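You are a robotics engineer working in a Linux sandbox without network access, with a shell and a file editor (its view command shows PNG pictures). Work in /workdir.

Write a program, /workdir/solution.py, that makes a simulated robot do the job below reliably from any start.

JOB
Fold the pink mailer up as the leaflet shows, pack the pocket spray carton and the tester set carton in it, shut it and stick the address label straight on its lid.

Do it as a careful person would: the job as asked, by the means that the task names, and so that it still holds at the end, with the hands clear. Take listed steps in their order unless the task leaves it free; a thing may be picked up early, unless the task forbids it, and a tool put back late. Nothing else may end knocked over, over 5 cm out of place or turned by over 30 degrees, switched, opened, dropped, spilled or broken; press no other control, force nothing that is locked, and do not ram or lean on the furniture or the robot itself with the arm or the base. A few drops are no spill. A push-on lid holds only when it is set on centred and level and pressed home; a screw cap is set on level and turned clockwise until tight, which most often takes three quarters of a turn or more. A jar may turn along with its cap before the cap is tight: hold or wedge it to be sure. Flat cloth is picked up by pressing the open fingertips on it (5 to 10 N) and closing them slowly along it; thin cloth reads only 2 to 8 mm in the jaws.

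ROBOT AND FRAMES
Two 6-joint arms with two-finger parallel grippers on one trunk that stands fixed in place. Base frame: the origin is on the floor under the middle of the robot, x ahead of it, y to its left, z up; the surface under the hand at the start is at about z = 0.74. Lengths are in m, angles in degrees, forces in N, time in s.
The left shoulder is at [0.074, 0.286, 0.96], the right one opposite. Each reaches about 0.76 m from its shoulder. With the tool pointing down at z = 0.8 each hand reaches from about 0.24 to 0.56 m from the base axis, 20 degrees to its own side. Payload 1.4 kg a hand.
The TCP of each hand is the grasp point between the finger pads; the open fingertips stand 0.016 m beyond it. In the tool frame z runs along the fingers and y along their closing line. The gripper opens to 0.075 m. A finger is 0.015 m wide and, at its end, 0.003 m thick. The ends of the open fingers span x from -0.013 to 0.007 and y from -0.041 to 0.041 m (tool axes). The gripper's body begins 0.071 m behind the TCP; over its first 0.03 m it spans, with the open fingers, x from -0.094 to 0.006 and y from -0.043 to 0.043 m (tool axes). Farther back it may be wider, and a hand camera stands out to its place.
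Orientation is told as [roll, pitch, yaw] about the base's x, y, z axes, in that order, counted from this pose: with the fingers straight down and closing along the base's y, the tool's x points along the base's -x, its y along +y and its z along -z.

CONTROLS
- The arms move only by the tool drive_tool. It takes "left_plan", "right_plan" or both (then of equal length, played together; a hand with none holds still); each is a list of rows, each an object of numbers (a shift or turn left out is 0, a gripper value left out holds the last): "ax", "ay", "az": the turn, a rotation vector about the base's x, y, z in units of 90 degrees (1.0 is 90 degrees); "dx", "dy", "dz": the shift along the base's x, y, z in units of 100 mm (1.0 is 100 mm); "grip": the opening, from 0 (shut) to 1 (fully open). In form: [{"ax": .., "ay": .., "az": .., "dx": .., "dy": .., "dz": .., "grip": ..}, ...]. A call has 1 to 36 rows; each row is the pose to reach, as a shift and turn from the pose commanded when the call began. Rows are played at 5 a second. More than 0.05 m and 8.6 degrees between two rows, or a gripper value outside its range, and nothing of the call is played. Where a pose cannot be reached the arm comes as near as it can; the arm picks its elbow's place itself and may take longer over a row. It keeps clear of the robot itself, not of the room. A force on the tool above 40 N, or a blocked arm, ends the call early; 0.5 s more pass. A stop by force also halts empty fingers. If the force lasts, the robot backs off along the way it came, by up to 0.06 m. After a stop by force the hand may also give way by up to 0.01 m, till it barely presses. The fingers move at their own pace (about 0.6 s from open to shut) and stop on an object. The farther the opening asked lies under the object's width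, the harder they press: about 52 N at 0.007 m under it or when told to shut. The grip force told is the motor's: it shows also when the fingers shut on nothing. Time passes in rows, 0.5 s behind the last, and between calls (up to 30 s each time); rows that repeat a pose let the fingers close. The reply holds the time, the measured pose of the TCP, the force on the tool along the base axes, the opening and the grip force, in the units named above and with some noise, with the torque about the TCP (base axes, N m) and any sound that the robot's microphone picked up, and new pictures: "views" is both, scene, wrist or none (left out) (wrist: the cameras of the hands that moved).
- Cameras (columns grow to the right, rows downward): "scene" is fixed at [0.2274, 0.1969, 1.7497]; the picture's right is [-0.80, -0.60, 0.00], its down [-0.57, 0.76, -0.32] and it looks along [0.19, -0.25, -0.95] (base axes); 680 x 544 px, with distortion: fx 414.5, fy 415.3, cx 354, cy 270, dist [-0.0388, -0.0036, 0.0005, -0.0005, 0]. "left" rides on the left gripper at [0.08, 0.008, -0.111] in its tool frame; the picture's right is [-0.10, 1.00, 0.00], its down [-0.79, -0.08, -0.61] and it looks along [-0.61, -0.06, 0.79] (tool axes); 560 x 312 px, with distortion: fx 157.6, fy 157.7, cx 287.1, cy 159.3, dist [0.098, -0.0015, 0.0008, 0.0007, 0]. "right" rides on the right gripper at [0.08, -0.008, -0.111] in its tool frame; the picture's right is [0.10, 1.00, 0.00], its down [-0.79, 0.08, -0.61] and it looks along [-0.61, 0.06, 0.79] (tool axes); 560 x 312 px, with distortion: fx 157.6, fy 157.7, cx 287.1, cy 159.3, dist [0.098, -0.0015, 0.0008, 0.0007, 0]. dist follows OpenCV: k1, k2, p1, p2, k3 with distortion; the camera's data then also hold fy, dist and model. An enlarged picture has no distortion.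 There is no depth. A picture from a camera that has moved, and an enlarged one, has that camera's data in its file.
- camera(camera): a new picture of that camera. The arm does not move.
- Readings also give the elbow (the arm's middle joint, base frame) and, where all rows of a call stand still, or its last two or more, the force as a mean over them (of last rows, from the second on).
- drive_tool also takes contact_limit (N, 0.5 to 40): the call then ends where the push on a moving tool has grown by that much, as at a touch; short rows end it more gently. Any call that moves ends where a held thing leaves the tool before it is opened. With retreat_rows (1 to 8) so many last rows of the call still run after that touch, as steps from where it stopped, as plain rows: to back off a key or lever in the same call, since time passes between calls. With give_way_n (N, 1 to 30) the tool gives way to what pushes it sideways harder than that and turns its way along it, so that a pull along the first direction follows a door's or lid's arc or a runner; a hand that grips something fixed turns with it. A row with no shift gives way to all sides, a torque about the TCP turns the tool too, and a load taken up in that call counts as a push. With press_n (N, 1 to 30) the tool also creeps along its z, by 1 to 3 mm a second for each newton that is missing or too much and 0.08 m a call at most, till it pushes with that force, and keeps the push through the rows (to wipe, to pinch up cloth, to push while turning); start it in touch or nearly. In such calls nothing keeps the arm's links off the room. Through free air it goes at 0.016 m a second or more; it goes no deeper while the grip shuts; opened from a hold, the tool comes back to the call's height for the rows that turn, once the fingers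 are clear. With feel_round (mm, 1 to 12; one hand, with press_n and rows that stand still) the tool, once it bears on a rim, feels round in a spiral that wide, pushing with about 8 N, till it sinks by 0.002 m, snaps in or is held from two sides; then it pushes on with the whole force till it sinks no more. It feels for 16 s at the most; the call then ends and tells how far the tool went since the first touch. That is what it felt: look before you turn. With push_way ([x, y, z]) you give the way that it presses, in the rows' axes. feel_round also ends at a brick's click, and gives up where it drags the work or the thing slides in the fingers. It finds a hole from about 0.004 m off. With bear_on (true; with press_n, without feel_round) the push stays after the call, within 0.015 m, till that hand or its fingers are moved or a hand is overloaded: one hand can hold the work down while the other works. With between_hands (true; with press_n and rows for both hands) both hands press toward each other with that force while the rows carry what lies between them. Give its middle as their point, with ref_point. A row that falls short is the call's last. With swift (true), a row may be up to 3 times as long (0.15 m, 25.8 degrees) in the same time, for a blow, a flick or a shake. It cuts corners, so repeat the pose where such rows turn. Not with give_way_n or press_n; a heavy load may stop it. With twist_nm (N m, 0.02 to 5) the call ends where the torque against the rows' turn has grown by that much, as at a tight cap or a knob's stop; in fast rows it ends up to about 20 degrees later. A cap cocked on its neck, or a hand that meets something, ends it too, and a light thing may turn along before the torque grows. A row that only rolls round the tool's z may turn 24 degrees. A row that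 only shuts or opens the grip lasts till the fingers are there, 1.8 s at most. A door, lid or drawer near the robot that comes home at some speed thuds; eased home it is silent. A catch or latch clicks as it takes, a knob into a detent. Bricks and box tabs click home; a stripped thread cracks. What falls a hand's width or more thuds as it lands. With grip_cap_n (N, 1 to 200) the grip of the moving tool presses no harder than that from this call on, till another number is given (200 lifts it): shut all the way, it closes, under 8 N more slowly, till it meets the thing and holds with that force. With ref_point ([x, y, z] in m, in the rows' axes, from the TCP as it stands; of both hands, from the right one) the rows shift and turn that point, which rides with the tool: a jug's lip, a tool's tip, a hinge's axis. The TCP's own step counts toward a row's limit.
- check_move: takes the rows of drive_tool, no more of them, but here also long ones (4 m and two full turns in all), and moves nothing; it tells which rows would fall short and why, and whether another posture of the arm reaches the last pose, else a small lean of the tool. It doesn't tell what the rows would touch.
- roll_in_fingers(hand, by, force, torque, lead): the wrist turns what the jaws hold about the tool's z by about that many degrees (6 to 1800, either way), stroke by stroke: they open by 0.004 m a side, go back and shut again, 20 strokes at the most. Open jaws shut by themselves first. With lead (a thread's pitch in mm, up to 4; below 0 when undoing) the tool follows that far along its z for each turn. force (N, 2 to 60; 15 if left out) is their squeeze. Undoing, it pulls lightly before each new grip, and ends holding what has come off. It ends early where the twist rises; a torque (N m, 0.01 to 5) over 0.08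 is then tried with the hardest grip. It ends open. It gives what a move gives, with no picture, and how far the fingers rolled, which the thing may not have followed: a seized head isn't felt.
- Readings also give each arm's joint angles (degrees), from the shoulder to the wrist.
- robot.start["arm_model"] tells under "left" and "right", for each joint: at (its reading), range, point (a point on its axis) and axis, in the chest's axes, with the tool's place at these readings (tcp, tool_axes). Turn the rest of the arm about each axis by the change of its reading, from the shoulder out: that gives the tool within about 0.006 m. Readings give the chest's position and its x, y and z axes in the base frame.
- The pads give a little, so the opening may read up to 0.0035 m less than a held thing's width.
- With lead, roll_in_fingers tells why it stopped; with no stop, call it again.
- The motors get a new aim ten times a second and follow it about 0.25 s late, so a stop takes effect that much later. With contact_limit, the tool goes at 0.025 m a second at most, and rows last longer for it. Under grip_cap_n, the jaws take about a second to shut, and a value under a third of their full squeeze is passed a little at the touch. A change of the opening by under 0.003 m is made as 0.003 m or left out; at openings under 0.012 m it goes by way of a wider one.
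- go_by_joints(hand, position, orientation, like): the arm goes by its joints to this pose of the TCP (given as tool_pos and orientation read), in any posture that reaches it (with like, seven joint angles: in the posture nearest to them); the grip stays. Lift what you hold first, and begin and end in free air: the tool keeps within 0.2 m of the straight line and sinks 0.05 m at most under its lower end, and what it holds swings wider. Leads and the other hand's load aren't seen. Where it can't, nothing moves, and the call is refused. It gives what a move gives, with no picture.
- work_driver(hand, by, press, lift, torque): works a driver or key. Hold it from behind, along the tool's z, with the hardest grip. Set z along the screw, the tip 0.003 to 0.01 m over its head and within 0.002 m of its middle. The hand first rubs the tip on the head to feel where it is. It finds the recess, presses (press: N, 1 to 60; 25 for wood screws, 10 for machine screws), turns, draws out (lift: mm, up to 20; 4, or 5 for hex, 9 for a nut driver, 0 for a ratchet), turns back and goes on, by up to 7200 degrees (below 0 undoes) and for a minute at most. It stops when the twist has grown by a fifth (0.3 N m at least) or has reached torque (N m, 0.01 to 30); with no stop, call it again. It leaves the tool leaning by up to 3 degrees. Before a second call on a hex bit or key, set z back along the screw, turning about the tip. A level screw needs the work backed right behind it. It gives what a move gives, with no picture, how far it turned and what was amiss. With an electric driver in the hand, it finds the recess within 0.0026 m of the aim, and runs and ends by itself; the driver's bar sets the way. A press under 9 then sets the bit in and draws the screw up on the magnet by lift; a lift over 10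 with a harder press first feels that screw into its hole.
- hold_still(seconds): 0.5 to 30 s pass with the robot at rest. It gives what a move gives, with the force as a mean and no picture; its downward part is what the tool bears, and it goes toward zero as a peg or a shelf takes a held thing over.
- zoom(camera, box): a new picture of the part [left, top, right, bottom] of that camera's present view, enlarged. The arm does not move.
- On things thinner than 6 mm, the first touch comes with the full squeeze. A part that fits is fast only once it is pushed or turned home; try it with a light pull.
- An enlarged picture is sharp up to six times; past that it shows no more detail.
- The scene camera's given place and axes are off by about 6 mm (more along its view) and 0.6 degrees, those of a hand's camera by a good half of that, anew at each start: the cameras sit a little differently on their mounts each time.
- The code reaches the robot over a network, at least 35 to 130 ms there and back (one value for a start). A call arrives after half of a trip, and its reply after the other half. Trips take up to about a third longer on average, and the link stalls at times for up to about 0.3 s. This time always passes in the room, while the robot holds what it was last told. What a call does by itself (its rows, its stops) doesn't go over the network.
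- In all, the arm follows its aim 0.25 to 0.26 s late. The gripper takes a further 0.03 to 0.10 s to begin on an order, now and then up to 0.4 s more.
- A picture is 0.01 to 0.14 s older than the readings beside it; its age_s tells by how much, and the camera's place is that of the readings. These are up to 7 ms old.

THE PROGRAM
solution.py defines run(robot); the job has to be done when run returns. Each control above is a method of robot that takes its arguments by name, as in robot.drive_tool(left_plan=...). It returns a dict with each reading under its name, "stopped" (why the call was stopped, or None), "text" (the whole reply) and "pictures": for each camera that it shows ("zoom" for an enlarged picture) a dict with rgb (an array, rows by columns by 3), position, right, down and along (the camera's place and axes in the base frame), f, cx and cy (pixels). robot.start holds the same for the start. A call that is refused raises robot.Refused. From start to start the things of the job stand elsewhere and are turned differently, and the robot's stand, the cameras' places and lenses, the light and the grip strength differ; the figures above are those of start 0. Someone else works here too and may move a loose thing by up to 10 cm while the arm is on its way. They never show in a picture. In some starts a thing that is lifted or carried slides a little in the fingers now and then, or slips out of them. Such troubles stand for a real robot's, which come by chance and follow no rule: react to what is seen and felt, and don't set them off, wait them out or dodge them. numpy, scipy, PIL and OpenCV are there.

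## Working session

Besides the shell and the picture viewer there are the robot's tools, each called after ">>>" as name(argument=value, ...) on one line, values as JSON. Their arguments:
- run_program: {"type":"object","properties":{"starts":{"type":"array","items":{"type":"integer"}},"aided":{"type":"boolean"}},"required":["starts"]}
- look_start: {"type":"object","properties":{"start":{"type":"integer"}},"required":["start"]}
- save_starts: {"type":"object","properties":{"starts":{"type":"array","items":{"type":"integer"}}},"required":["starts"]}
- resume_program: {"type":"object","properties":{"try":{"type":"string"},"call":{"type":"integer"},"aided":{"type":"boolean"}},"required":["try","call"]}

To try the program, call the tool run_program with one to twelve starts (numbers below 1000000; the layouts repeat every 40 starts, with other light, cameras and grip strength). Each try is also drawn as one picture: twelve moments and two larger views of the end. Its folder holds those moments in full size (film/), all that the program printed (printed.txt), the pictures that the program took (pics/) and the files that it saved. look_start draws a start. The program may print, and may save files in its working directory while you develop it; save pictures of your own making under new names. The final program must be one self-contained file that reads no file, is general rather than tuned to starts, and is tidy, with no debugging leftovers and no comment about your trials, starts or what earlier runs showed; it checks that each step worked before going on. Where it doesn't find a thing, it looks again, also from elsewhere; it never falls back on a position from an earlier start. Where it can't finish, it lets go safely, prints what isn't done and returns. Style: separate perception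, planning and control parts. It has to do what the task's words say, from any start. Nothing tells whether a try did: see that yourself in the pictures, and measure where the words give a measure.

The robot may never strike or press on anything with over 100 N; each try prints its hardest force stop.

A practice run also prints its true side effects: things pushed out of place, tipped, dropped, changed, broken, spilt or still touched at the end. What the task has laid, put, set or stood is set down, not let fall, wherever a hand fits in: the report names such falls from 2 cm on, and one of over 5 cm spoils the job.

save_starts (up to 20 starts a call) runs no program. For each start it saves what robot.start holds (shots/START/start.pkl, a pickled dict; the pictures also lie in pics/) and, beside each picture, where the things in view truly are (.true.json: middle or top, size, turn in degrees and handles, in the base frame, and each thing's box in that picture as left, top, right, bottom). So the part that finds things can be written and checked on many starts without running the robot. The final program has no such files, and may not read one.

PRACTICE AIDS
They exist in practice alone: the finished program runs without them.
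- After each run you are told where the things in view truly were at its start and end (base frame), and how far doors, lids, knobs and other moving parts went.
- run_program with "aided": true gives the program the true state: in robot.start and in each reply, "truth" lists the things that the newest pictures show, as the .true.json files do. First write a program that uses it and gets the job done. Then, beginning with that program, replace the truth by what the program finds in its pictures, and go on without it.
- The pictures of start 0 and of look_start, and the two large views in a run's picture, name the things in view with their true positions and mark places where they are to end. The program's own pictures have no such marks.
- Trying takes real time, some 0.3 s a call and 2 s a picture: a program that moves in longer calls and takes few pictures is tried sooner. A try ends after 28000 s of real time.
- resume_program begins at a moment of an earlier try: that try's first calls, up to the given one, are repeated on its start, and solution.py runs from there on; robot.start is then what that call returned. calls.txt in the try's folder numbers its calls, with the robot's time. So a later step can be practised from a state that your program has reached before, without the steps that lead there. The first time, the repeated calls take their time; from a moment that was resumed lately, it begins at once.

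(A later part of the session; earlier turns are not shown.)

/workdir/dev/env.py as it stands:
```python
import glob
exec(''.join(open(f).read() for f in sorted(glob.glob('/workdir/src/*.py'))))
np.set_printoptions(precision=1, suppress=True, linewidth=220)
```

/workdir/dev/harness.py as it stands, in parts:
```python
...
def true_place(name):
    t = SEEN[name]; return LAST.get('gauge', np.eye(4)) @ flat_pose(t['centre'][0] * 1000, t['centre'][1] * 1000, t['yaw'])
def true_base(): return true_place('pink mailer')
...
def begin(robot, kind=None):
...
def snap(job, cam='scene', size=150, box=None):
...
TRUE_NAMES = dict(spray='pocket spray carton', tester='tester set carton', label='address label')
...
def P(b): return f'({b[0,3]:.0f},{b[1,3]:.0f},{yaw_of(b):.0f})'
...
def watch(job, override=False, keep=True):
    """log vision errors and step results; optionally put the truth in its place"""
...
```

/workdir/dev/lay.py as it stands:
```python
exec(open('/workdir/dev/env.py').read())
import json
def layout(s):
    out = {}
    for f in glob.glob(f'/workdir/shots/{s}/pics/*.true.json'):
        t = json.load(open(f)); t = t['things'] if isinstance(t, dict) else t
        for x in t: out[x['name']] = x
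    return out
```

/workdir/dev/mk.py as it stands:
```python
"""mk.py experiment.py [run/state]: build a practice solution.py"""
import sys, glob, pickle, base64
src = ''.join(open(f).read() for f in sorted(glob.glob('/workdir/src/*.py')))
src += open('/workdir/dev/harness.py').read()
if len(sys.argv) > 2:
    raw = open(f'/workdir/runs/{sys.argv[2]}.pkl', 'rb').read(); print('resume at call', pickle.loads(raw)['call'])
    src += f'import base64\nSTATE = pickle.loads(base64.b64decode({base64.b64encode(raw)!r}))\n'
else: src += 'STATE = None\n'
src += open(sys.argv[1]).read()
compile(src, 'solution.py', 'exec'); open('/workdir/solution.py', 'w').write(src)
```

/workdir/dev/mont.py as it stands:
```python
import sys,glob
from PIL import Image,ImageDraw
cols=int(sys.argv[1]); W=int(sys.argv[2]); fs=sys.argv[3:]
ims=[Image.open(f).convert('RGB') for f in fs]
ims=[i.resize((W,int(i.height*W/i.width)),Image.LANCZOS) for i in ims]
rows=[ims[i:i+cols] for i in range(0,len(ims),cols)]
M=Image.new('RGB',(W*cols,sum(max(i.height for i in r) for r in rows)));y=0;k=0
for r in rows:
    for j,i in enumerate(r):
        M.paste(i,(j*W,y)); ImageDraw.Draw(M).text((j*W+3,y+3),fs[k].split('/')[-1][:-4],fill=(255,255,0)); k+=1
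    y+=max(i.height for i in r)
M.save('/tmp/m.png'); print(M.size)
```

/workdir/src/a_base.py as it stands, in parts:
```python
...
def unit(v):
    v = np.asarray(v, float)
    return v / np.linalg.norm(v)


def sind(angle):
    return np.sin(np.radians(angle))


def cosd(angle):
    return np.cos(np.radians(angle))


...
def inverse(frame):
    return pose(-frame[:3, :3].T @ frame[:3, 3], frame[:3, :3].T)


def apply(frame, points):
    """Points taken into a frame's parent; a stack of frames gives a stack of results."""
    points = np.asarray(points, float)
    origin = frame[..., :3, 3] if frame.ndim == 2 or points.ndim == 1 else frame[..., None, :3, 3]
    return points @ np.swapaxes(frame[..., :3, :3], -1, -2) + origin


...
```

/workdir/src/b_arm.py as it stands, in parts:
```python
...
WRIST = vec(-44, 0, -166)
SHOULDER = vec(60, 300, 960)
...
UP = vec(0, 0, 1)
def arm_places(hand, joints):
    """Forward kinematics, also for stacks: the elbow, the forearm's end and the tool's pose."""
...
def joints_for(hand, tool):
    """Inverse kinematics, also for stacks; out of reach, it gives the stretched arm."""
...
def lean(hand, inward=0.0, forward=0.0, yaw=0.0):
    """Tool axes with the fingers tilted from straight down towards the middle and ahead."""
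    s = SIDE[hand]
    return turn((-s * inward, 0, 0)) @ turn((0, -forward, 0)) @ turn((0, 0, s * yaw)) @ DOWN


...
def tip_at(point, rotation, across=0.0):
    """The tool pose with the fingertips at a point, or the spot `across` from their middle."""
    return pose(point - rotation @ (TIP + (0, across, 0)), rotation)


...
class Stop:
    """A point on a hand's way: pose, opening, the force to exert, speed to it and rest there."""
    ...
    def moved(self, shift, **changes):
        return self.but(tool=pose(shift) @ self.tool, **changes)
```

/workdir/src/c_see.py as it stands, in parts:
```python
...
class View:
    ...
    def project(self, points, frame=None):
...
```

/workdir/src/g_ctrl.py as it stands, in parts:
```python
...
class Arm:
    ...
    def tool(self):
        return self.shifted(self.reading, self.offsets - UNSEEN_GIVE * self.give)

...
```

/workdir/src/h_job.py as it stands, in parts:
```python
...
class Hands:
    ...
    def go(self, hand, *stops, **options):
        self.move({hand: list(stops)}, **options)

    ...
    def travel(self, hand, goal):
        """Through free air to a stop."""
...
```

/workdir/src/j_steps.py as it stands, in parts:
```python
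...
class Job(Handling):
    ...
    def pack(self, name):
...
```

```bash
cd /workdir && sed -n 150,230p dev/harness.py; cat dev/x1.py
```

```text
        if sys.exc_info()[0] is Failure:
            out.append(f'CLEAR@{calls()}({sys.exc_info()[1]})')
            if OPT.get('snap_fail', True) and len(SNAPS) < 12 and job.base is not None: snap(job)
        g()
    def insist(g, step, *a, **k):
        def logged(*a):
            tag = ' '.join([step.__name__] + [x[0] if x in HANDS else x for x in a if isinstance(x, str)])
            try: r = step(*a)
            except Failure as e:
                out.insert(0, f'FAIL {tag}: {e}'); out.append(angles()); flush(True)
                if OPT.get('stop'): snap(job); raise SystemExit
                raise
            if step.__name__ == 'calibrate' and aided: set_gauge(job)
            out.insert(0, tag + (P(job.base) if step.__name__ in ('lay_out_blank', 'bring') else '')); out.append(angles()); flush(); return r
        return g(logged, *a, **k)
    for n, f in dict(mailer_view=mview, look=look, measure=measure, look_at=look_at, look_at_lid=look_at_lid, find_things=find_things, insist=insist, stand_clear=stand_clear).items(): wrap_method(n, f)
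    moved = G['was_moved']
    def was_moved(views, shape, base, folds={}):
        r = moved(views, shape, base, folds)
        if r: out.append('MOVED'); dump(('moved', shape.colour), views[0], place=base)
        return r and not override
    G['was_moved'] = was_moved
    return out
def verdict(job):
    if LAST.get('truth') is None: return
    for c in ('left', 'right', 'scene'): job.rig.robot.camera(camera=c)
    inv = inverse(true_base()); o = f't={LAST["t"]:.0f} ' + ' '.join(f'{SHORT[k]}{v:.0f}' for k, v in sorted(KNOWN.items()) if abs(v - 90) > 4 and k[:4] != 'wing')
    for k, n in TRUE_NAMES.items():
        if n in SEEN: o += f' {k[:2]}{P(inv @ true_place(n))}z{SEEN[n]["centre"][2] * 1000 - 740:.0f}'
    log('END ' + o, True)
PHASES = ['get_ready', 'fold_walls', 'fold_sides', 'pack_cartons', 'shut', 'label']
def phases(job, last=99):
    """run the job from the saved step on, saving after each step, up to step `last`"""
    count = [0, 0]; job.done = getattr(job, 'done', 0); insist = job.insist
    def counted(step, *a, **k):
        if count[1]: return insist(step, *a, **k)
        count[0] += 1
        if count[0] <= job.done: return
        if count[0] > last: raise SystemExit
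        if count[0] == job.done + 1 and count[0] > 14 and STATE and STATE['job']['done'] == job.done: job.folds = dict(keep)
        count[1] = 1; insist(step, *a, **k); count[1] = 0; job.done = count[0]
        if count[0] >= 3 and OPT.get('save', True): save(job, f's{count[0]}')
    job.insist = counted; keep = dict(job.folds)
    if job.done: job.find_things = lambda: None
    try:
        for p in PHASES: getattr(job, p)()
    except Failure as e: log(f'GAVE UP in step {count[0]}: {e}', True)
    except SystemExit: return
    job.stand_clear(); verdict(job)
def run(robot):
    job = begin(robot); watch(job); phases(job); snap(job, size=110)
    if 'address label' in SEEN: log(str(SEEN['address label']))
```

```bash
cd /workdir && cat src/g_ctrl.py
```

```text
# ============================================================== control

ROWS_PER_SECOND = 5
ROWS_PER_CALL = 36
JOINT_STIFFNESS = vec(80, 80, 80, 10, 10, 10)
JOINT_FRICTION = vec(0.3, 0.5, 0.35, 0.25, 0.15, 0.08)
UNSEEN_GIVE = 0.1
MOST_GIVE = 15
MOST_LAG = 102
TURN_SPEED = 36
SHORTFALL = 0.035
NO_BALLS = np.zeros((0, 4))


def missed_by(text):
    return max(map(float, re.findall(r'short by ([\d.]+) m', text)), default=0)


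class Arm:
    """One arm: what its motors read, what it was told, and how far both are from the truth."""

    def __init__(self, hand):
        self.hand = hand
        self.offsets = np.zeros(6)
        self.mount = np.zeros(6)
        self.sag = np.zeros(6)
        self.cargo = NO_BALLS
        self.reading = self.joints = self.gap = self.command = self.aim = None
        self.command_guessed = False

    def balls(self, gap):
        """The balls in tool axes that fill the hand and what it carries."""
        return np.vstack([hand_balls(gap), self.cargo])

    def update(self, reply):
        hand = self.hand
        angles = Rotation.from_euler('xyz', reply[hand + '_orientation'], degrees=True)
        self.reading = pose(vec(*reply[hand + '_tool_pos']) * 1000, angles.as_matrix() @ DOWN)
        self.gap, self.joints = reply[hand + '_finger_gap'] * 1000, reply[hand + '_joint angles']

    def relax(self):
        """Take the measured pose as the commanded one, as the robot does after a stop."""
        self.command, self.command_guessed = self.reading, False
        self.aim = Stop(self.tool, self.aim.gap if self.aim else min(self.gap, FULL_GAP))

    def fall_short(self, by):
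        """The robot has held its command back by so many millimetres, but does not tell which way."""
        shift, swing = (self.command - self.reading)[:3, 3], turn_of((self.command @ inverse(self.reading))[:3, :3])
        part = max(0, 1 - by / max(np.linalg.norm(shift), 1))
        self.command = pose(self.reading[:3, 3] + shift * part, turn(swing * part) @ self.reading[:3, :3])
        self.aim, self.command_guessed = Stop(self.tool, self.aim.gap), True

    def recalibrate(self, offsets, mount):
        self.offsets, self.mount = offsets, mount
        self.aim = Stop(self.shifted(self.command, offsets - self.sag), self.aim.gap)

    def learn_sag(self, rate=0.6):
        """In free air, what the joints lag behind their aim is made up for from now on."""
        if joint_room(self.hand, self.reading) > 2:
            self.sag = np.clip(self.sag + rate * self.give, -2, 2)

    def shifted(self, tool, offsets):
        joints = joints_for(self.hand, tool)
        return tool_pose(self.hand, joints + offsets) @ inverse(tool_pose(self.hand, joints)) @ tool

    @property
    def give(self):
        """How far the joints lie behind their command because of a load."""
        return joints_for(self.hand, self.command) - joints_for(self.hand, self.reading) - self.sag

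    @property
    def tool(self):
        return self.shifted(self.reading, self.offsets - UNSEEN_GIVE * self.give)

    @property
    def tip(self):
        return apply(self.tool, TIP)

    @property
    def lag(self):
        """How far the fingertips are from where they were sent."""
        return apply(self.aim.tool, TIP) - self.tip

    @property
    def load(self):
        """The force that the fingertips exert, from how far the soft joints give way."""
        torques = JOINT_STIFFNESS * np.radians(self.give)
        slopes = tip_slopes(self.hand, joints_for(self.hand, self.reading)) / JOINT_FRICTION
        return np.linalg.lstsq(slopes.T, torques / JOINT_FRICTION, rcond=None)[0]

    def push_for(self, shift):
        """The added force that moves the fingertips by `shift` under an unchanged load."""
        slopes = tip_slopes(self.hand, joints_for(self.hand, self.reading))
        return np.linalg.solve(slopes / JOINT_STIFFNESS @ slopes.T, shift / 1000)

    def command_for(self, stop):
        joints, give = joints_for(self.hand, stop.tool), 0
        if stop.push.any():
            slopes = tip_slopes(self.hand, joints)
            give = np.degrees(stop.push @ slopes / JOINT_STIFFNESS) * (1 + UNSEEN_GIVE)
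            lag = 1000 * np.linalg.norm(slopes @ np.radians(give))
            give /= max(1, np.linalg.norm(give) / MOST_GIVE, lag / MOST_LAG)
        return self.shifted(stop.tool, nearest_in_range(self.hand, joints + give + self.sag - self.offsets) - joints)

    def legs(self, stops, least=None):
        """For each stop, the stops that lead there, one for each row and no fewer than `least` says."""
        here, legs = self.aim, []
        for stop, fewest in zip(stops, least or [1] * len(stops)):
            rows = []
            there = stop.but(tool=here.tool if stop.tool is None else stop.tool,
                             gap=here.gap if stop.gap is None else stop.gap)
            start, end = apply(here.tool, TIP), apply(there.tool, TIP)
            swing = turn_of(there.tool[:3, :3] @ here.tool[:3, :3].T)
            first, last = self.command_for(here), self.command_for(there)
            count = int(np.ceil(max(
                ROWS_PER_SECOND * np.linalg.norm(end - start) / there.speed,
                ROWS_PER_SECOND * np.linalg.norm(swing) / TURN_SPEED,
                np.linalg.norm(there.push - here.push) / 3,
                np.linalg.norm((last - first)[:3, 3]) / 42,
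                np.linalg.norm(turn_of(last[:3, :3] @ first[:3, :3].T)) / 7.8, fewest) - 0.01))
            for part in np.arange(1, count + 1) / count:
                rows.append(Stop(
                    tip_at(start + (end - start) * part, turn(swing * part) @ here.tool[:3, :3]),
                    here.gap + (there.gap - here.gap) * part,
                    here.push + (there.push - here.push) * part))
            legs.append(rows + rows[-1:] * round(there.rest * ROWS_PER_SECOND))
            here = there
        return legs

    def plan(self, rows):
        """The rows as drive_tool takes them."""
        keys = ('dx', 'dy', 'dz', 'ax', 'ay', 'az', 'grip')
        plan, swing = [], vec(0, 0, 0)
        for row in rows:
            command = self.command_for(row)
            before, swing = swing, turn_of(command[:3, :3] @ self.command[:3, :3].T)
            if np.linalg.norm(swing - before) > 180:
                swing = swing - 360 * unit(swing)
            values = *(command - self.command)[:3, 3] / 100, *swing / 90, np.clip(row.gap / FULL_GAP, 0, 1)
            plan.append(dict(zip(keys, map(float, values))))
        return plan


class Rig:
    """Both arms and the cameras, in true millimetres."""

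    def __init__(self, robot):
        self.robot = robot
        self.arms = {hand: Arm(hand) for hand in HANDS}
        self.scene_place = vec(*robot.start['pictures']['scene']['position']) * 1000
        self.scene_error = np.eye(4)
        self.gains = {camera: white_balance(picture['rgb'])
                      for camera, picture in robot.start['pictures'].items()}
        self.heard = ''
        self.take(robot.start)
        for arm in self.arms.values():
            arm.relax()

    def __getitem__(self, hand):
        return self.arms[hand]

    def take(self, reply):
        for hand, arm in self.arms.items():
            if hand + '_tool_pos' in reply:
                arm.update(reply)
        self.heard += reply['text']
        return reply

    def move(self, ways, in_step=False, resumes=6, **options):
        """Play each hand's stops, `in_step` stop by stop; False if that was cut short."""
        least = None
        if in_step:
            least = [max(map(len, pair)) for pair in zip(*(self[hand].legs(ways[hand]) for hand in HANDS))]
        rows = {hand: sum(self[hand].legs(stops, least), []) for hand, stops in ways.items()}
        count = max(map(len, rows.values()))
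        rows = {hand: way + way[-1:] * (count - len(way)) for hand, way in rows.items()}
        for first in range(0, count, ROWS_PER_CALL):
            plans = {hand + '_plan': self[hand].plan(way[first:first + ROWS_PER_CALL])
                     for hand, way in rows.items()}
            try:
                reply = self.take(self.robot.drive_tool(**plans, **options))
            except self.robot.Refused:
                return False
            text, stopped = reply['text'], reply['stopped']
            cut = re.search(r'(?:stopped in|the arm can:) row (\d+)', stopped or text)
            played = min(count, first + (int(cut[1]) if cut else ROWS_PER_CALL))
            for hand, way in rows.items():
                self[hand].aim, self[hand].command = way[played - 1], self[hand].command_for(way[played - 1])
            if cut or stopped:
                rest = {hand: rows.get(hand, [])[played:] or [arm.aim] for hand, arm in self.arms.items()}
                short = missed_by(text)
                for hand, arm in self.arms.items():
                    if stopped:
                        arm.relax()
                    elif hand + ' hand out of reach' in text:
                        arm.fall_short(short * 1000)
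                if not stopped and played == count:
                    return short < SHORTFALL
                harmless = 'held thing left' in stopped if stopped else short < SHORTFALL
                return harmless and resumes > 0 and self.move(rest, resumes=resumes - 1, **options)
        return True

    def confirm_command(self, hand):
        """In free air, give a command that is only guessed at outright."""
        arm = self[hand]
        if arm.command_guessed:
            angles = Rotation.from_matrix(arm.command[:3, :3] @ DOWN.T).as_euler('xyz', degrees=True)
            with suppress(self.robot.Refused):
                self.take(self.robot.go_by_joints(hand=hand, position=(arm.command[:3, 3] / 1000).tolist(),
                                                  orientation=angles.tolist(), like=list(arm.joints)))
                arm.command_guessed = False

    def would_miss(self, hand, stops):
        """By how many metres the robot would keep the hand from these stops."""
        picked = stops[::-(len(stops) // ROWS_PER_CALL + 1)][::-1]
        try:
            text = self.robot.check_move(**{hand + '_plan': self[hand].plan(picked)})['text']
        except self.robot.Refused:
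            return 0.001
        return max(0.001, missed_by(text)) if 'fall short' in text else 0

    def view(self, camera, box=None):
        """A new picture, placed where its camera truly is as far as that is known."""
        if box is None:
            picture = self.robot.camera(camera=camera)['pictures'][camera]
        else:
            picture = self.robot.zoom(camera=camera, box=[int(b) for b in box])['pictures']['zoom']
        return self.placed(camera, picture)

    def placed(self, camera, picture):
        view = View(picture, self.gains[camera])
        if camera == 'scene':
            view.frame = self.scene_error @ view.told
        else:
            arm = self[camera]
            view.hand, view.reading, view.gap = camera, arm.reading, arm.gap
            view.frame = camera_place(view, arm.tool, arm.mount)
        for hand, arm in self.arms.items():
            view.hide_behind(*whole_arm_balls(hand, arm.tool, arm.balls(arm.gap)))
        return view

    def place_again(self, view):
        """Put an earlier picture where the newest calibration says that it was taken."""
        if view.hand:
            arm = self[view.hand]
            view.frame = camera_place(view, arm.shifted(view.reading, arm.offsets), arm.mount)
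        else:
            view.frame = self.scene_error @ view.told
```

```bash
cd /workdir && cat > dev/x2.py <<'E'
def cart(job, tag):
    job.rig.robot.camera(camera='left'); job.rig.robot.camera(camera='scene')
    t = SEEN[TRUE_NAMES['spray']]; e = inverse(true_base()) @ true_place(TRUE_NAMES['spray'])
    a = job.rig['left']; inv = inverse(true_base())
    print(tag, P(e), f"z{t['centre'][2]*1000-740:.0f} tilt{t['tilt']} tip", apply(inv, a.tip), 'lag', inv[:3,:3] @ a.lag, 'F', inv[:3,:3] @ a.load, f'g{a.gap:.0f}', 'z', inv[:3,:3] @ a.tool[:3,2]*10, P(true_base()))
def run(robot):
    job = begin(robot); watch(job); OPT['stop'] = True
    def set_down(name, low):
        cart(job, 'above')
        here = job.rig['left'].aim
        for k in (0.3, 0.5, 0.7, 1):
            job.go('left', here.moved((low.tool - here.tool)[:3, 3] * k, speed=40)); cart(job, k)
        snap(job, size=90); snap(job, 'left', box=(130, 40, 430, 240))
    job.set_down = set_down
    job.pack('spray'); cart(job, 'end'); snap(job, size=90)
E
python dev/mk.py dev/x2.py 144_start10/s13
```

```text
resume at call 418
```

>>> resume_program(try="144_start10", call=418, aided=true)

```text
start 10: the program ran to its end; ended at 906 s after 46 calls; force stops 0; side effects: pocket spray carton was let fall 3 cm into its place; picture: runs/145_start10/film.png
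truly, at the start (base frame, m): pink mailer middle [0.519, 0.053, 0.741], turned 161.0 degrees; pocket spray carton middle [0.397, 0.32, 0.749], turned -111.0 degrees; pink mailer inside top [0.518, 0.049, 0.742], turned 161.0 degrees; tester set carton middle [0.558, 0.33, 0.748], turned -47.0 degrees; address label middle [0.433, -0.325, 0.815], turned -90.0 degrees; pink mailer right lid wing middle [0.374, -0.067, 0.741], turned to 0.0 degrees (shut 90.0, open 0.0); pink mailer right inner wall middle [0.349, 0.111, 0.741], turned to -0.0 degrees (shut 90.0, open 0.0); pink mailer right back ear middle [0.393, 0.013, 0.741], turned to 0.0 degrees (shut 90.0, open 0.0); pink mailer right wall top middle [0.378, 0.101, 0.741], turned to -0.0 degrees (shut 90.0, open 0.0); pink mailer tuck flap middle [0.443, -0.17, 0.741], turned to -0.0 degrees (shut 90.0, open 0.0); pink mailer right outer wall middle [0.409, 0.091, 0.741], turned to -0.0 degrees (shut 90.0, open 0.0); pink mailer lid middle [0.467, -0.098, 0.741], turned to -0.0 degrees (shut 90.0, open 0.0); pink mailer right front ear middle [0.444, 0.162, 0.741], turned to -0.0 degrees (shut 90.0, open 0.0); pink mailer back wall middle [0.493, -0.023, 0.741], turned to -0.0 degrees (shut 90.0, open 0.0); label feeder middle [0.476, -0.325, 0.777], turned -90.0 degrees; pink mailer front wall middle [0.545, 0.129, 0.741], turned to 0.0 degrees (shut 90.0, open 0.0)
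truly, at the end (base frame, m): pink mailer middle [0.415, 0.084, 0.741], turned -92.0 degrees; pocket spray carton middle [0.431, 0.076, 0.751], turned 89.0 degrees; pink mailer inside top [0.419, 0.084, 0.742], turned -92.0 degrees; tester set carton middle [0.554, 0.342, 0.748], turned -48.0 degrees; address label middle [0.433, -0.325, 0.815], turned -90.0 degrees; pink mailer front wall middle [0.364, 0.086, 0.77], turned to 89.7 degrees (shut 90.0, open 0.0); pink mailer lid middle [0.465, 0.082, 0.85], turned to 3.6 degrees (shut 90.0, open 0.0); pink mailer right wall top middle [0.412, 0.0, 0.8], turned to 84.3 degrees (shut 90.0, open 0.0); pink mailer tuck flap middle [0.461, 0.083, 0.925], turned to 0.5 degrees (shut 90.0, open 0.0); pink mailer left wall top middle [0.417, 0.168, 0.8], turned to 84.3 degrees (shut 90.0, open 0.0); pink mailer left front ear middle [0.388, 0.169, 0.769], turned to 89.4 degrees (shut 90.0, open 0.0); pink mailer right inner wall middle [0.412, 0.003, 0.772], turned to 95.0 degrees (shut 90.0, open 0.0); pink mailer left inner wall middle [0.417, 0.165, 0.772], turned to 95.0 degrees (shut 90.0, open 0.0); pink mailer right outer wall middle [0.412, -0.003, 0.771], turned to 89.5 degrees (shut 90.0, open 0.0); pink mailer left outer wall middle [0.418, 0.171, 0.771], turned to 89.5 degrees (shut 90.0, open 0.0); pink mailer right lid wing middle [0.462, -0.016, 0.85], turned to 0.3 degrees (shut 90.0, open 0.0)
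truly, parts that move: pink mailer right lid wing turns from 90 (shut) to 0 (open) degrees: 0 at the start, 0 to 0.5 on the way, 0.3 at the end; pink mailer right inner wall turns from 90 (shut) to 0 (open) degrees: -0 at the start, -0 to 109.6 on the way, 95 at the end; pink mailer right back ear turns from 90 (shut) to 0 (open) degrees: 0 at the start, -5.5 to 160.7 on the way, 89.4 at the end; pink mailer right wall top turns from 90 (shut) to 0 (open) degrees: -0 at the start, -0.1 to 85.1 on the way, 84.3 at the end; pink mailer tuck flap turns from 90 (shut) to 0 (open) degrees: -0 at the start, -1.4 to 2.9 on the way, 0.5 at the end; pink mailer right outer wall turns from 90 (shut) to 0 (open) degrees: -0 at the start, -0.2 to 90.1 on the way, 89.5 at the end; pink mailer lid turns from 90 (shut) to 0 (open) degrees: -0 at the start, -1.8 to 16.6 on the way, 3.6 at the end; pink mailer right front ear turns from 90 (shut) to 0 (open) degrees: -0 at the start, -9.8 to 134.3 on the way, 89.4 at the end
above (-5,-16,179) z85 tilt6 tip [ -3.7 -15.9  78.9] lag [1.8 2.6 5.2] F [-0.1 -0.3  0.8] g52 z [ 5.9  0.6 -8.1] (408,77,-90)
0.3 (-3,-11,180) z70 tilt6 tip [ -2.4 -10.   63.7] lag [ 0.6 -1.1 -0.4] F [-0.2 -0.7 -0.3] g52 z [ 5.9  0.7 -8.1] (408,77,-90)
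0.5 (-3,-12,180) z55 tilt6 tip [ -2.8 -11.4  48.7] lag [1.  1.7 0.6] F [ 0.1  0.2 -0.1] g52 z [ 5.8  0.7 -8.1] (408,77,-90)
0.7 (-0,-5,180) z44 tilt7 tip [ 1.5 -4.9 38.4] lag [-3.3 -3.3 -2.9] F [-0.6  0.  -0.2] g52 z [ 5.9  0.9 -8. ] (408,77,-90)
1 (6,14,180) z41 tilt12 tip [ 8.5 16.3 37. ] lag [-11.3 -23.3 -22.4] F [ 1.1  1.  -5.8] g52 z [ 6.2  1.6 -7.7] (409,76,-90)
end (7,16,-179) z11 tilt0 tip [  2.2 -52.9 109.1] lag [-0.5 -0.3 -0.9] F [ 0.1  0.2 -0. ] g74 z [-0.1  3.8 -9.2] (413,78,-93)
```

View /workdir/runs/145_start10/snaps.png

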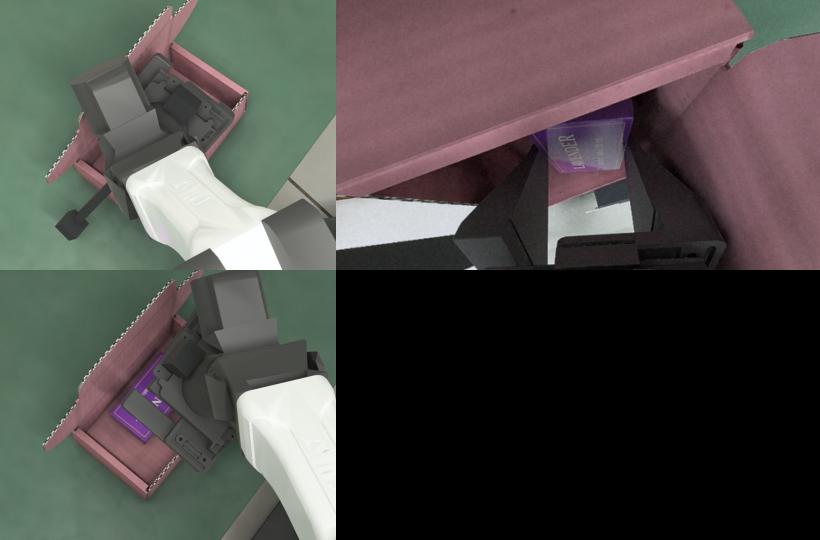

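```bash
cd /workdir && cat src/e_plan.py; grep -n "def lean" -A14 src/b_arm.py; grep -n "def hand_balls" -A22 src/*.py | head -40
```

```text
# ============================================================== planning: room to move

MARGIN = 22.0
GUARD_BALL = (-44, 0, -75, 58)
RESTING_JOINTS = [(-40, 5, 98, 72, 90, 0), (-100, 5, 104, 66, 90, 0), (-100, 30, 71, 74, 90, 0)]


class Block:
    """A box in the room; `frame` is at its middle."""

    def __init__(self, frame, size):
        self.frame, self.size = frame, vec(*size)

    @classmethod
    def standing(cls, place, size):
        return cls(place @ pose(UP * size[2] / 2), size)

    def distance(self, points):
        beyond = abs(apply(inverse(self.frame), points)) - self.size / 2
        return np.linalg.norm(np.maximum(beyond, 0), axis=-1) + np.minimum(beyond.max(-1), 0)


class Trunk(Block):
    """The robot's stand and shoulders, with the gap that it keeps from them."""

    def distance(self, points):
        shoulder = np.linalg.norm(abs(points) - (41, 300, 964), axis=-1) - 78
        return np.minimum(super().distance(points), shoulder)


TABLE_TOP = Block(pose((500, 0, TABLE - 200)), (3000, 3000, 400))
TRUNK = Trunk(pose((0, 0, 660)), (320, 1200, 390))


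def mailer_blocks(base, folds):
    blocks = []
    for name, frame in panel_frames(base, folds).items():
        low, high = PANELS[name].outline.min(0), PANELS[name].outline.max(0)
        blocks.append(Block(frame @ pose((low + high) / 2), high - low + UP * CARD))
    return blocks


def thing_block(name, place):
    """A carton's block, or for the label that of its feeder."""
    if name == 'label':
        return Block.standing(place @ pose((0, FEEDER_BEHIND_LABEL, -FEEDER[2])), FEEDER)
    return Block.standing(place, CARTONS[name])


class Room:
    """What one arm must keep clear of: blocks, the other arm, the trunk and, if given, a table's edges."""

    def __init__(self, hand, on_hand, blocks, other=None, table=None):
        self.hand, self.blocks, self.other, self.table = hand, blocks, other, table
        self.on_hand = np.vstack([GUARD_BALL, on_hand])

    def clearances(self, tools):
        """For each pose of a stack, the distance to each thing; the trunk comes last."""
        centres, radii = arm_balls(self.hand, tools, self.on_hand)
        found = [(block.distance(centres[:, 1:]) - radii[1:]).min(1) for block in self.blocks]
        if self.other:
            spans = np.linalg.norm(centres[:, :, None] - self.other[0][0], axis=-1)
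            found.append((spans - radii[:, None] - self.other[1]).min((1, 2)))
        if self.table:
            found.append(self.table.inset(apply(tools, TIP)) / 2)
        found.append((TRUNK.distance(centres) - radii).min(1))
        return np.stack(found, 1)


def by_joints(hand, corners):
    """Tool poses close together on straight lines in joint space through the corners."""
    joints = [corners[0]]
    for start, end in zip(corners, corners[1:]):
        tips = apply(tool_pose(hand, [start, end]), TIP)
        count = int(max(abs(end - start).max() / 6.5, np.linalg.norm(tips[1] - tips[0]) / 32)) + 1
        joints += list(np.linspace(start, end, count + 1)[1:])
    return tool_pose(hand, joints)


def ways_out(hand, tool, height):
    """Joint-space corners of a few ways from a pose up to a height over the table."""
    tip, ways = apply(tool, TIP), []
    for aside in (vec(0, 0, 0), tool[:3, 2] * -60, vec(-70, 0, 0), vec(-20, SIDE[hand] * 100, 0)):
        rise = max(0.0, TABLE + height - tip[2] - aside[2])
        shifts = [aside + UP * rise * part for part in np.linspace(0, 1, int(rise / 55) + 2)]
        joints = joints_for(hand, np.array([pose(shift) @ tool for shift in shifts]))
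        corners = [joints_for(hand, tool), *within_range(joints, 5)]
        ways.append([corner for k, corner in enumerate(corners)
                     if k == 0 or abs(corner - corners[k - 1]).max() > 0.01])
    return ways


def plan_travel(room, start, goal):
    """Paths of tool poses from start to goal, the clear and short ones first."""
    hand, options = room.hand, []
    ends = room.clearances(np.array([start, goal]))
    for height in (0, 60, 110, 180, 260):
        for out in ways_out(hand, start, height):
            for back in ways_out(hand, goal, height):
                path = by_joints(hand, out + back[::-1])
                steps = np.linalg.norm(np.diff(apply(path, [TIP, WRIST]), axis=0), axis=2).max(1)
                gone = np.append(0, np.cumsum(steps))[:, None]
                needed = np.minimum(np.minimum(ends[0] + gone / 6, ends[1] + (gone[-1] - gone) / 6),
                                    MARGIN) - 3
                lacks = np.maximum(needed - room.clearances(path), 0).max(0)
                lack = lacks.max() + 3 * lacks[-1]
                options.append((lack * 200 + gone[-1, 0], lack, path[1:]))
        if sum(lack == 0 for _, lack, _ in options) >= 3:
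            break
    return [path for _, _, path in sorted(options, key=lambda option: option[0])]


def plan_rest(hand, eye):
    """A pose for the idle arm in which it hides little of the table from a camera at `eye`."""
    rays = np.array([unit(spot - eye) for spot in level_grid((230, -280), (560, 300), 40, TABLE).reshape(-1, 3)])

    def hidden(tool):
        centres, radii = whole_arm_balls(hand, tool, hand_balls(FULL_GAP))
        return (np.linalg.norm(np.cross(centres - eye, rays[:, None]), axis=2) < radii).any(1).mean()

    tools = tool_pose(hand, RESTING_JOINTS)
    return tools[np.argmin([hidden(tool) + 0.1 * k for k, tool in enumerate(tools)])]
70:def lean(hand, inward=0.0, forward=0.0, yaw=0.0):
71-    """Tool axes with the fingers tilted from straight down towards the middle and ahead."""
72-    s = SIDE[hand]
73-    return turn((-s * inward, 0, 0)) @ turn((0, -forward, 0)) @ turn((0, 0, s * yaw)) @ DOWN
74-
75-
76-def within_reach(hand, tool, room=8):
77-    """The pose, drawn towards the arm's own place as far as is needed to reach it."""
78-    way = unit((vec(300, SIDE[hand] * 280, 0) - tool[:3, 3]) * (1, 1, 0))
79-    options = [pose(way * shift) @ tool for shift in range(0, 300, 10)]
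80-    return next((option for option in options if joint_room(hand, option) >= room), options[-1])
81-
82-
83-def tip_at(point, rotation, across=0.0):
84-    """The tool pose with the fingertips at a point, or the spot `across` from their middle."""
src/b_arm.py:112:def hand_balls(gap):
src/b_arm.py-113-    """Balls (x, y, z, radius) in tool axes that fill the hand and its camera."""
src/b_arm.py-114-    finger = [(1, 12, 5.5), (-3, 0, 8), (-4, -15, 11), (-22, -16, 10), (-8, -36, 14),
src/b_arm.py-115-              (-36, -36, 14), (-9, -55, 16), (-42, -55, 16), (-78, -55, 15)]
src/b_arm.py-116-    wide = max(43, gap / 2 + 28) - 15
src/b_arm.py-117-    return np.array(
src/b_arm.py-118-        [(x, s * (gap / 2 + radius * (0.4 - z / 110)), z, radius)
src/b_arm.py-119-         for x, z, radius in finger for s in (1, -1)]
src/b_arm.py-120-        + [(x, y, -73, 16) for x in (-80, -56, -32, -8) for y in (-wide, 0, wide)]
src/b_arm.py-121-        + [(-44, 0, -105, 31), (-44, 0, -132, 31), (*WRIST, 46),
src/b_arm.py-122-           (25, 0, -100, 12), (55, 0, -112, 12), (85, 0, -118, 24)])
src/b_arm.py-123-
src/b_arm.py-124-
src/b_arm.py-125-def arm_balls(hand, tools, on_hand):
src/b_arm.py-126-    """For a stack of tool poses, the centres and radii of balls that fill hand and forearm."""
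src/b_arm.py-127-    knee, end, _ = arm_places(hand, joints_for(hand, tools))
src/b_arm.py-128-    forearm = end[:, None] + (knee - end)[:, None] * np.linspace(0, 1, 6)[:, None]
src/b_arm.py-129-    return (np.concatenate([apply(tools, on_hand[:, :3]), forearm], 1),
src/b_arm.py-130-            np.append(on_hand[:, 3], [42] * 6))
src/b_arm.py-131-
src/b_arm.py-132-
src/b_arm.py-133-def whole_arm_balls(hand, tool, on_hand):
src/b_arm.py-134-    """The same for one pose, with the upper arm."""
```

```bash
cd /workdir && sed -n 1,68p src/b_arm.py; sed -n 133,154p src/b_arm.py; cat dev/state.py | head -40
```

```text
# ============================================================== the robot's shape

FULL_GAP = 75.0
TIP = vec(1, 0, 16)
WRIST = vec(-44, 0, -166)
SHOULDER = vec(60, 300, 960)
UPPER_ARM, FOREARM, WRIST_LINK, ELBOW_BEND = 264.0, 252.2, 74.0, 13.76
JOINT_RANGE = np.array([[-148, 173], [-88, 118], [40, 175], [-88, 88], [2, 178], [-118, 118]])
UP = vec(0, 0, 1)


def arm_places(hand, joints):
    """Forward kinematics, also for stacks: the elbow, the forearm's end and the tool's pose."""
    s = SIDE[hand]
    swing, lift, elbow, pitch, side, roll = np.moveaxis(np.asarray(joints, float)[..., None], -2, 0)
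    out = cosd(swing) * (1, 0, 0) - s * sind(swing) * (0, 1, 0)
    fore, bend = lift + elbow - ELBOW_BEND, lift + elbow + pitch
    link = out * sind(bend) + UP * cosd(bend)
    knee = SHOULDER * (1, s, 1) + out * (20 + UPPER_ARM * sind(lift)) + UP * UPPER_ARM * cosd(lift)
    end = knee + FOREARM * (out * sind(fore) + UP * cosd(fore))
    z = link * sind(side) + s * cosd(side) * np.cross(UP, out)
    x = out * cosd(bend) - UP * sind(bend)
    x = x * cosd(roll) - s * sind(roll) * np.cross(z, x)
    tool = np.zeros(x.shape[:-1] + (4, 4))
    tool[..., :3, :3] = np.stack([x, np.cross(z, x), z], -1)
    tool[..., :3, 3], tool[..., 3, 3] = end + link * WRIST_LINK - tool[..., :3, :3] @ WRIST, 1
    return knee, end, tool


def tool_pose(hand, joints):
    return arm_places(hand, joints)[2]


def joints_for(hand, tool):
    """Inverse kinematics, also for stacks; out of reach, it gives the stretched arm."""
    s = SIDE[hand]
    wrist = apply(tool, WRIST) - SHOULDER * (1, s, 1)
    out = wrist * (1, 1, 0) / np.hypot(wrist[..., :1], wrist[..., 1:2])
    z = tool[..., :3, 2]
    bend = np.degrees(np.arctan2(dot(z, out), z[..., 2])) % 360
    far = dot(wrist, out) - 20 - WRIST_LINK * sind(bend)
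    high = wrist[..., 2] - WRIST_LINK * cosd(bend)
    spread = (far ** 2 + high ** 2 - UPPER_ARM ** 2 - FOREARM ** 2) / (2 * UPPER_ARM * FOREARM)
    knee = np.arccos(np.clip(spread, -1, 1))
    lift = np.degrees(np.arctan2(far, high)
                      - np.arctan2(FOREARM * np.sin(knee), UPPER_ARM + FOREARM * np.cos(knee)))
    elbow = np.degrees(knee) + ELBOW_BEND
    x = out * cosd(bend)[..., None] - UP * sind(bend)[..., None]
    side = np.arccos(np.clip(s * dot(z, np.cross(UP, out)), -1, 1))
    roll = np.arctan2(dot(tool[..., :3, 0], np.cross(z, x)), dot(tool[..., :3, 0], x))
    return np.stack([-s * np.degrees(np.arctan2(out[..., 1], out[..., 0])), lift, elbow,
                     bend - lift - elbow, np.degrees(side), -s * np.degrees(roll)], -1)


def joint_room(hand, tool):
    """Degrees left before the first joint meets its end; the elbow's end is put short of the stretched arm."""
    joints = joints_for(hand, tool)
    return np.minimum(joints - JOINT_RANGE[:, 0], JOINT_RANGE[:, 1] - joints).min(-1)


def pointing(way, camera):
    """Tool axes with the fingers along `way` and the hand's camera on the side of `camera`."""
    z = unit(way)
    x = unit(np.asarray(camera, float) - z * (z @ camera))
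    return np.stack([x, np.cross(z, x), z], 1)

def whole_arm_balls(hand, tool, on_hand):
    """The same for one pose, with the upper arm."""
    centres, radii = arm_balls(hand, tool[None], on_hand)
    upper_arm = np.linspace(SHOULDER * (1, SIDE[hand], 1), centres[0, -1], 6)
    return np.vstack([centres[0], upper_arm]), np.append(radii, [45] * 6)


class Stop:
    """A point on a hand's way: pose, opening, the force to exert, speed to it and rest there."""

    def __init__(self, tool=None, gap=None, push=(0, 0, 0), speed=120.0, rest=0.0):
        self.tool, self.gap, self.push = tool, gap, np.asarray(push, float)
        self.speed, self.rest = speed, rest

    def but(self, **changes):
        return Stop(**{**vars(self), **changes})

    def placed(self, frame):
        return self.but(tool=frame @ self.tool, push=frame[:3, :3] @ self.push)

    def moved(self, shift, **changes):
        return self.but(tool=pose(shift) @ self.tool, **changes)
exec(open('/workdir/dev/off.py').read()); exec(open('/workdir/dev/lay.py').read())
def offline(s):
    """base, table, places of a layout, from a run if there is one"""
    f=sorted(glob.glob(f'/workdir/runs/*_start{s}/found.pkl')+glob.glob(f'/workdir/shots/{s}/found.pkl'))
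    if not f:
        class R: start=pickle.load(open(f'/workdir/shots/{s}/start.pkl','rb'))
        j=Eyes(R); j.base=search(j.overviews[:1],MAILER,range(0,360,6))[0]; j.survey.blank_lies_at(j.base)
        for v in j.overviews: j.survey.add_picture(v,True)
        j.survey.settle(); j.survey.settle(); j.base=j.survey.blank; j.find_things()
        f=[f'/workdir/shots/{s}/found.pkl']; pickle.dump(dict(table=vars(j.table),job=dict(base=j.base,places=j.places)),open(f[0],'wb'))
    d=pickle.load(open(f[0],'rb')); t=Table.__new__(Table); t.__dict__.update(d['table'])
    return d['job']['base'],t,d['job']['places']
def chart(table,places,bases,k=.33):
    im=np.full((int(760*k),int(1000*k),3),255,np.uint8)
    def px(p): p=np.asarray(p); return np.round(np.stack([(500-p[...,1])*k,(860-p[...,0])*k],-1)).astype(np.int32)
    X,Y=np.meshgrid(860-np.arange(im.shape[0])/k,500-np.arange(im.shape[1])/k,indexing='ij'); P=np.stack([X,Y,X*0+TABLE],-1)
    im[table.inset(P)>0]=(200,230,200); im[table.distance(P)<0]=(120,120,120)
    for n,p in places.items():
        b=thing_block(n,p); cv2.fillPoly(im,[px(apply(b.frame,np.array([(-1,-1,0),(1,-1,0),(1,1,0),(-1,1,0)])*b.size/2))],dict(spray=(150,0,255),tester=(255,130,0),label=(0,0,0))[n])
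    for pts,col in bases:
        q=px(pts); q=q[(q>=0).all(1)&(q<im.shape[1::-1]).all(1)]; im[q[:,1],q[:,0]]=col
    return im
def P(b): return f'({b[0,3]:.0f},{b[1,3]:.0f},{yaw_of(b):.0f})'
```

```bash
cd /workdir && grep -n "def project\|def pixel\|def box_round\|class View" -A6 src/c_see.py | head -50; cat dev/off.py | head -20
```

```text
32:class View:
33-    """A picture, the place of its camera and the colours that tell things apart."""
34-
35-    def __init__(self, picture, gains):
36-        self.rgb = np.asarray(picture['rgb'])
37-        axes = np.stack([picture['right'], picture['down'], picture['along']], 1)
38-        self.told = pose(vec(*picture['position']) * 1000, Rotation.from_matrix(axes).as_matrix())
--
58:    def project(self, points, frame=None):
59-        local = apply(inverse(self.frame if frame is None else frame), points)
60-        x, y = np.moveaxis(local[..., :2] / np.maximum(local[..., 2:], 5), -1, 0)
61-        if self.distortion is not None:
62-            k1, k2, p1, p2 = self.distortion[:4]
63-            r2 = np.minimum(x * x + y * y, 6)
64-            scale = 1 + k1 * r2 + k2 * r2 * r2
--
72:    def box_round(self, points, border=6):
73-        pixels = self.project(points)
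74-        size = vec(*self.light.shape[::-1])
75-        return [*np.clip(pixels.min(0) - border, 0, size - 20),
76-                *np.clip(pixels.max(0) + border, 20, size)]
77-
78-    def cover(self, polygons):
"""offline loading of a run's pictures"""
exec(open('/workdir/dev/env.py').read())
import json, pickle, re, os
def load(run, name):
    d = json.load(open(f'/workdir/runs/{run}/pics/{name}.json')); d['rgb'] = cv2.imread(f'/workdir/runs/{run}/pics/{name}.png')[..., ::-1]
    return d
class FakeRobot:
    def __init__(s, run):
        s.start = pickle.load(open(f'/workdir/shots/{int(run.split("start")[1]) % 40}/start.pkl', 'rb'))
def views(run):
    rig = Rig(FakeRobot(run)); on = {h: inverse(rig[h].reading) @ View(load(run, '000_' + h)).told for h in HANDS}
    out = []; last = 'scene'
    for f in sorted(glob.glob(f'/workdir/runs/{run}/pics/*.png')):
        n = os.path.basename(f)[:-4]
        if n.startswith('000'): continue
        v = View(load(run, n)); v.name = n; cam = n[4:]
        if cam == 'zoom': cam = 'scene' if v.told[2, 3] > 1500 else last
        if cam != 'scene': v.hand = last = cam; v.reading = v.told @ inverse(on[cam]); v.gap = 75
        out.append(v)
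    return rig, out
```

```bash
cd /workdir && cat > dev/x2.py <<'E'
def over(job, cam, **k):
    v = snap(job, cam, **k); im = v.rgb.copy(); a = job.rig['left']
    j = joints_for('left', a.tool); knee, end, _ = arm_places('left', j); w = apply(a.tool, WRIST)
    link = unit(w - end); ax = unit(np.cross(link, a.tool[:3, 2])); side = np.cross(UP, unit((w - SHOULDER) * (1, 1, 0))); ax = np.cross(link, side); ax *= np.sign(ax[0])
    for d in (0, 50, 100):
        ring = np.array([w + ax * d + 30 * (link * cosd(t) + side * sind(t)) for t in range(0, 361, 20)])
        cv2.polylines(im, [np.round(v.project(ring)).astype(np.int32)], False, (255, 255, 0), 1)
    cv2.imwrite(f'over_{cam}.png', im[..., ::-1]); print('wrist', apply(inverse(true_base()), w), 'axis', inverse(true_base())[:3, :3] @ ax)
def run(robot):
    job = begin(robot); watch(job); OPT['stop'] = True
    def set_down(name, low):
        here = job.rig['left'].aim
        job.go('left', here.moved((low.tool - here.tool)[:3, 3] * 0.6, speed=40))
        over(job, 'scene', size=150)
        rot = lean('right', 70, 0, -90)
        job.travel('right', Stop(tip_at(job.base[:3, 3] + (30, -230, 150), rot), 75)); over(job, 'right')
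        raise SystemExit
    job.set_down = set_down
    job.pack('spray')
E
python dev/mk.py dev/x2.py 144_start10/s13
```

```text
resume at call 418
```

>>> resume_program(try="144_start10", call=418, aided=true)

```text
start 10: the program ran to its end; ended at 908 s after 30 calls; force stops 0; side effects: pocket spray carton was let fall 4 cm into its place; picture: runs/146_start10/film.png
truly, at the start (base frame, m): pink mailer middle [0.519, 0.053, 0.741], turned 161.0 degrees; pocket spray carton middle [0.397, 0.32, 0.749], turned -111.0 degrees; pink mailer inside top [0.518, 0.049, 0.742], turned 161.0 degrees; tester set carton middle [0.558, 0.33, 0.748], turned -47.0 degrees; address label middle [0.433, -0.325, 0.815], turned -90.0 degrees; pink mailer right lid wing middle [0.374, -0.067, 0.741], turned to 0.0 degrees (shut 90.0, open 0.0); pink mailer right inner wall middle [0.349, 0.111, 0.741], turned to -0.0 degrees (shut 90.0, open 0.0); pink mailer right back ear middle [0.393, 0.013, 0.741], turned to 0.0 degrees (shut 90.0, open 0.0); pink mailer right wall top middle [0.378, 0.101, 0.741], turned to -0.0 degrees (shut 90.0, open 0.0); pink mailer tuck flap middle [0.443, -0.17, 0.741], turned to -0.0 degrees (shut 90.0, open 0.0); pink mailer right outer wall middle [0.409, 0.091, 0.741], turned to -0.0 degrees (shut 90.0, open 0.0); pink mailer lid middle [0.467, -0.098, 0.741], turned to -0.0 degrees (shut 90.0, open 0.0); pink mailer right front ear middle [0.444, 0.162, 0.741], turned to -0.0 degrees (shut 90.0, open 0.0); pink mailer back wall middle [0.493, -0.023, 0.741], turned to -0.0 degrees (shut 90.0, open 0.0); label feeder middle [0.476, -0.325, 0.777], turned -90.0 degrees; pink mailer front wall middle [0.545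, 0.129, 0.741], turned to 0.0 degrees (shut 90.0, open 0.0)
truly, at the end (base frame, m): pink mailer middle [0.405, 0.084, 0.741], turned -88.0 degrees; pocket spray carton middle [0.397, 0.085, 0.751], turned 91.0 degrees; pink mailer inside top [0.409, 0.084, 0.742], turned -88.0 degrees; tester set carton middle [0.558, 0.33, 0.748], turned -47.0 degrees; address label middle [0.433, -0.325, 0.815], turned -90.0 degrees; pink mailer lid middle [0.454, 0.086, 0.85], turned to 4.4 degrees (shut 90.0, open 0.0); pink mailer tuck flap middle [0.449, 0.086, 0.925], turned to 0.2 degrees (shut 90.0, open 0.0); pink mailer left wall top middle [0.403, 0.169, 0.8], turned to 84.3 degrees (shut 90.0, open 0.0); pink mailer front wall middle [0.354, 0.083, 0.77], turned to 90.0 degrees (shut 90.0, open 0.0); pink mailer left lid wing middle [0.451, 0.184, 0.85], turned to 0.2 degrees (shut 90.0, open 0.0); pink mailer right wall top middle [0.408, 0.0, 0.8], turned to 84.3 degrees (shut 90.0, open 0.0); pink mailer back wall middle [0.457, 0.086, 0.771], turned to 89.4 degrees (shut 90.0, open 0.0); pink mailer left inner wall middle [0.403, 0.166, 0.772], turned to 94.9 degrees (shut 90.0, open 0.0); pink mailer left outer wall middle [0.403, 0.172, 0.771], turned to 89.5 degrees (shut 90.0, open 0.0); pink mailer right lid wing middle [0.457, -0.013, 0.85], turned to 0.3 degrees (shut 90.0, open 0.0); pink mailer right inner wall middle [0.408, 0.003, 0.772], turned to 95.0 degrees (shut 90.0, open 0.0)
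truly, parts that move: pink mailer right lid wing turns from 90 (shut) to 0 (open) degrees: 0 at the start, 0 to 0.3 on the way, 0.3 at the end; pink mailer right inner wall turns from 90 (shut) to 0 (open) degrees: -0 at the start, -0 to 95 on the way, 95 at the end; pink mailer right back ear turns from 90 (shut) to 0 (open) degrees: 0 at the start, 0 to 89.4 on the way, 89.4 at the end; pink mailer right wall top turns from 90 (shut) to 0 (open) degrees: -0 at the start, -0 to 84.3 on the way, 84.3 at the end; pink mailer tuck flap turns from 90 (shut) to 0 (open) degrees: -0 at the start, -0 to 0.2 on the way, 0.2 at the end; pink mailer right outer wall turns from 90 (shut) to 0 (open) degrees: -0 at the start, -0 to 89.5 on the way, 89.5 at the end; pink mailer lid turns from 90 (shut) to 0 (open) degrees: -0 at the start, -0 to 4.4 on the way, 4.4 at the end; pink mailer right front ear turns from 90 (shut) to 0 (open) degrees: -0 at the start, -0 to -0 on the way, -0 at the end
wrist [-72.6 -28.6 215.4] axis [0.4 0.8 0.4]
wrist [-72.8 -28.4 215.3] axis [0.4 0.8 0.4]
```

```bash
cd /workdir && python dev/mont.py 2 560 runs/146_start10/over_scene.png runs/146_start10/over_right.png
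```

```text
(1120, 448)
```

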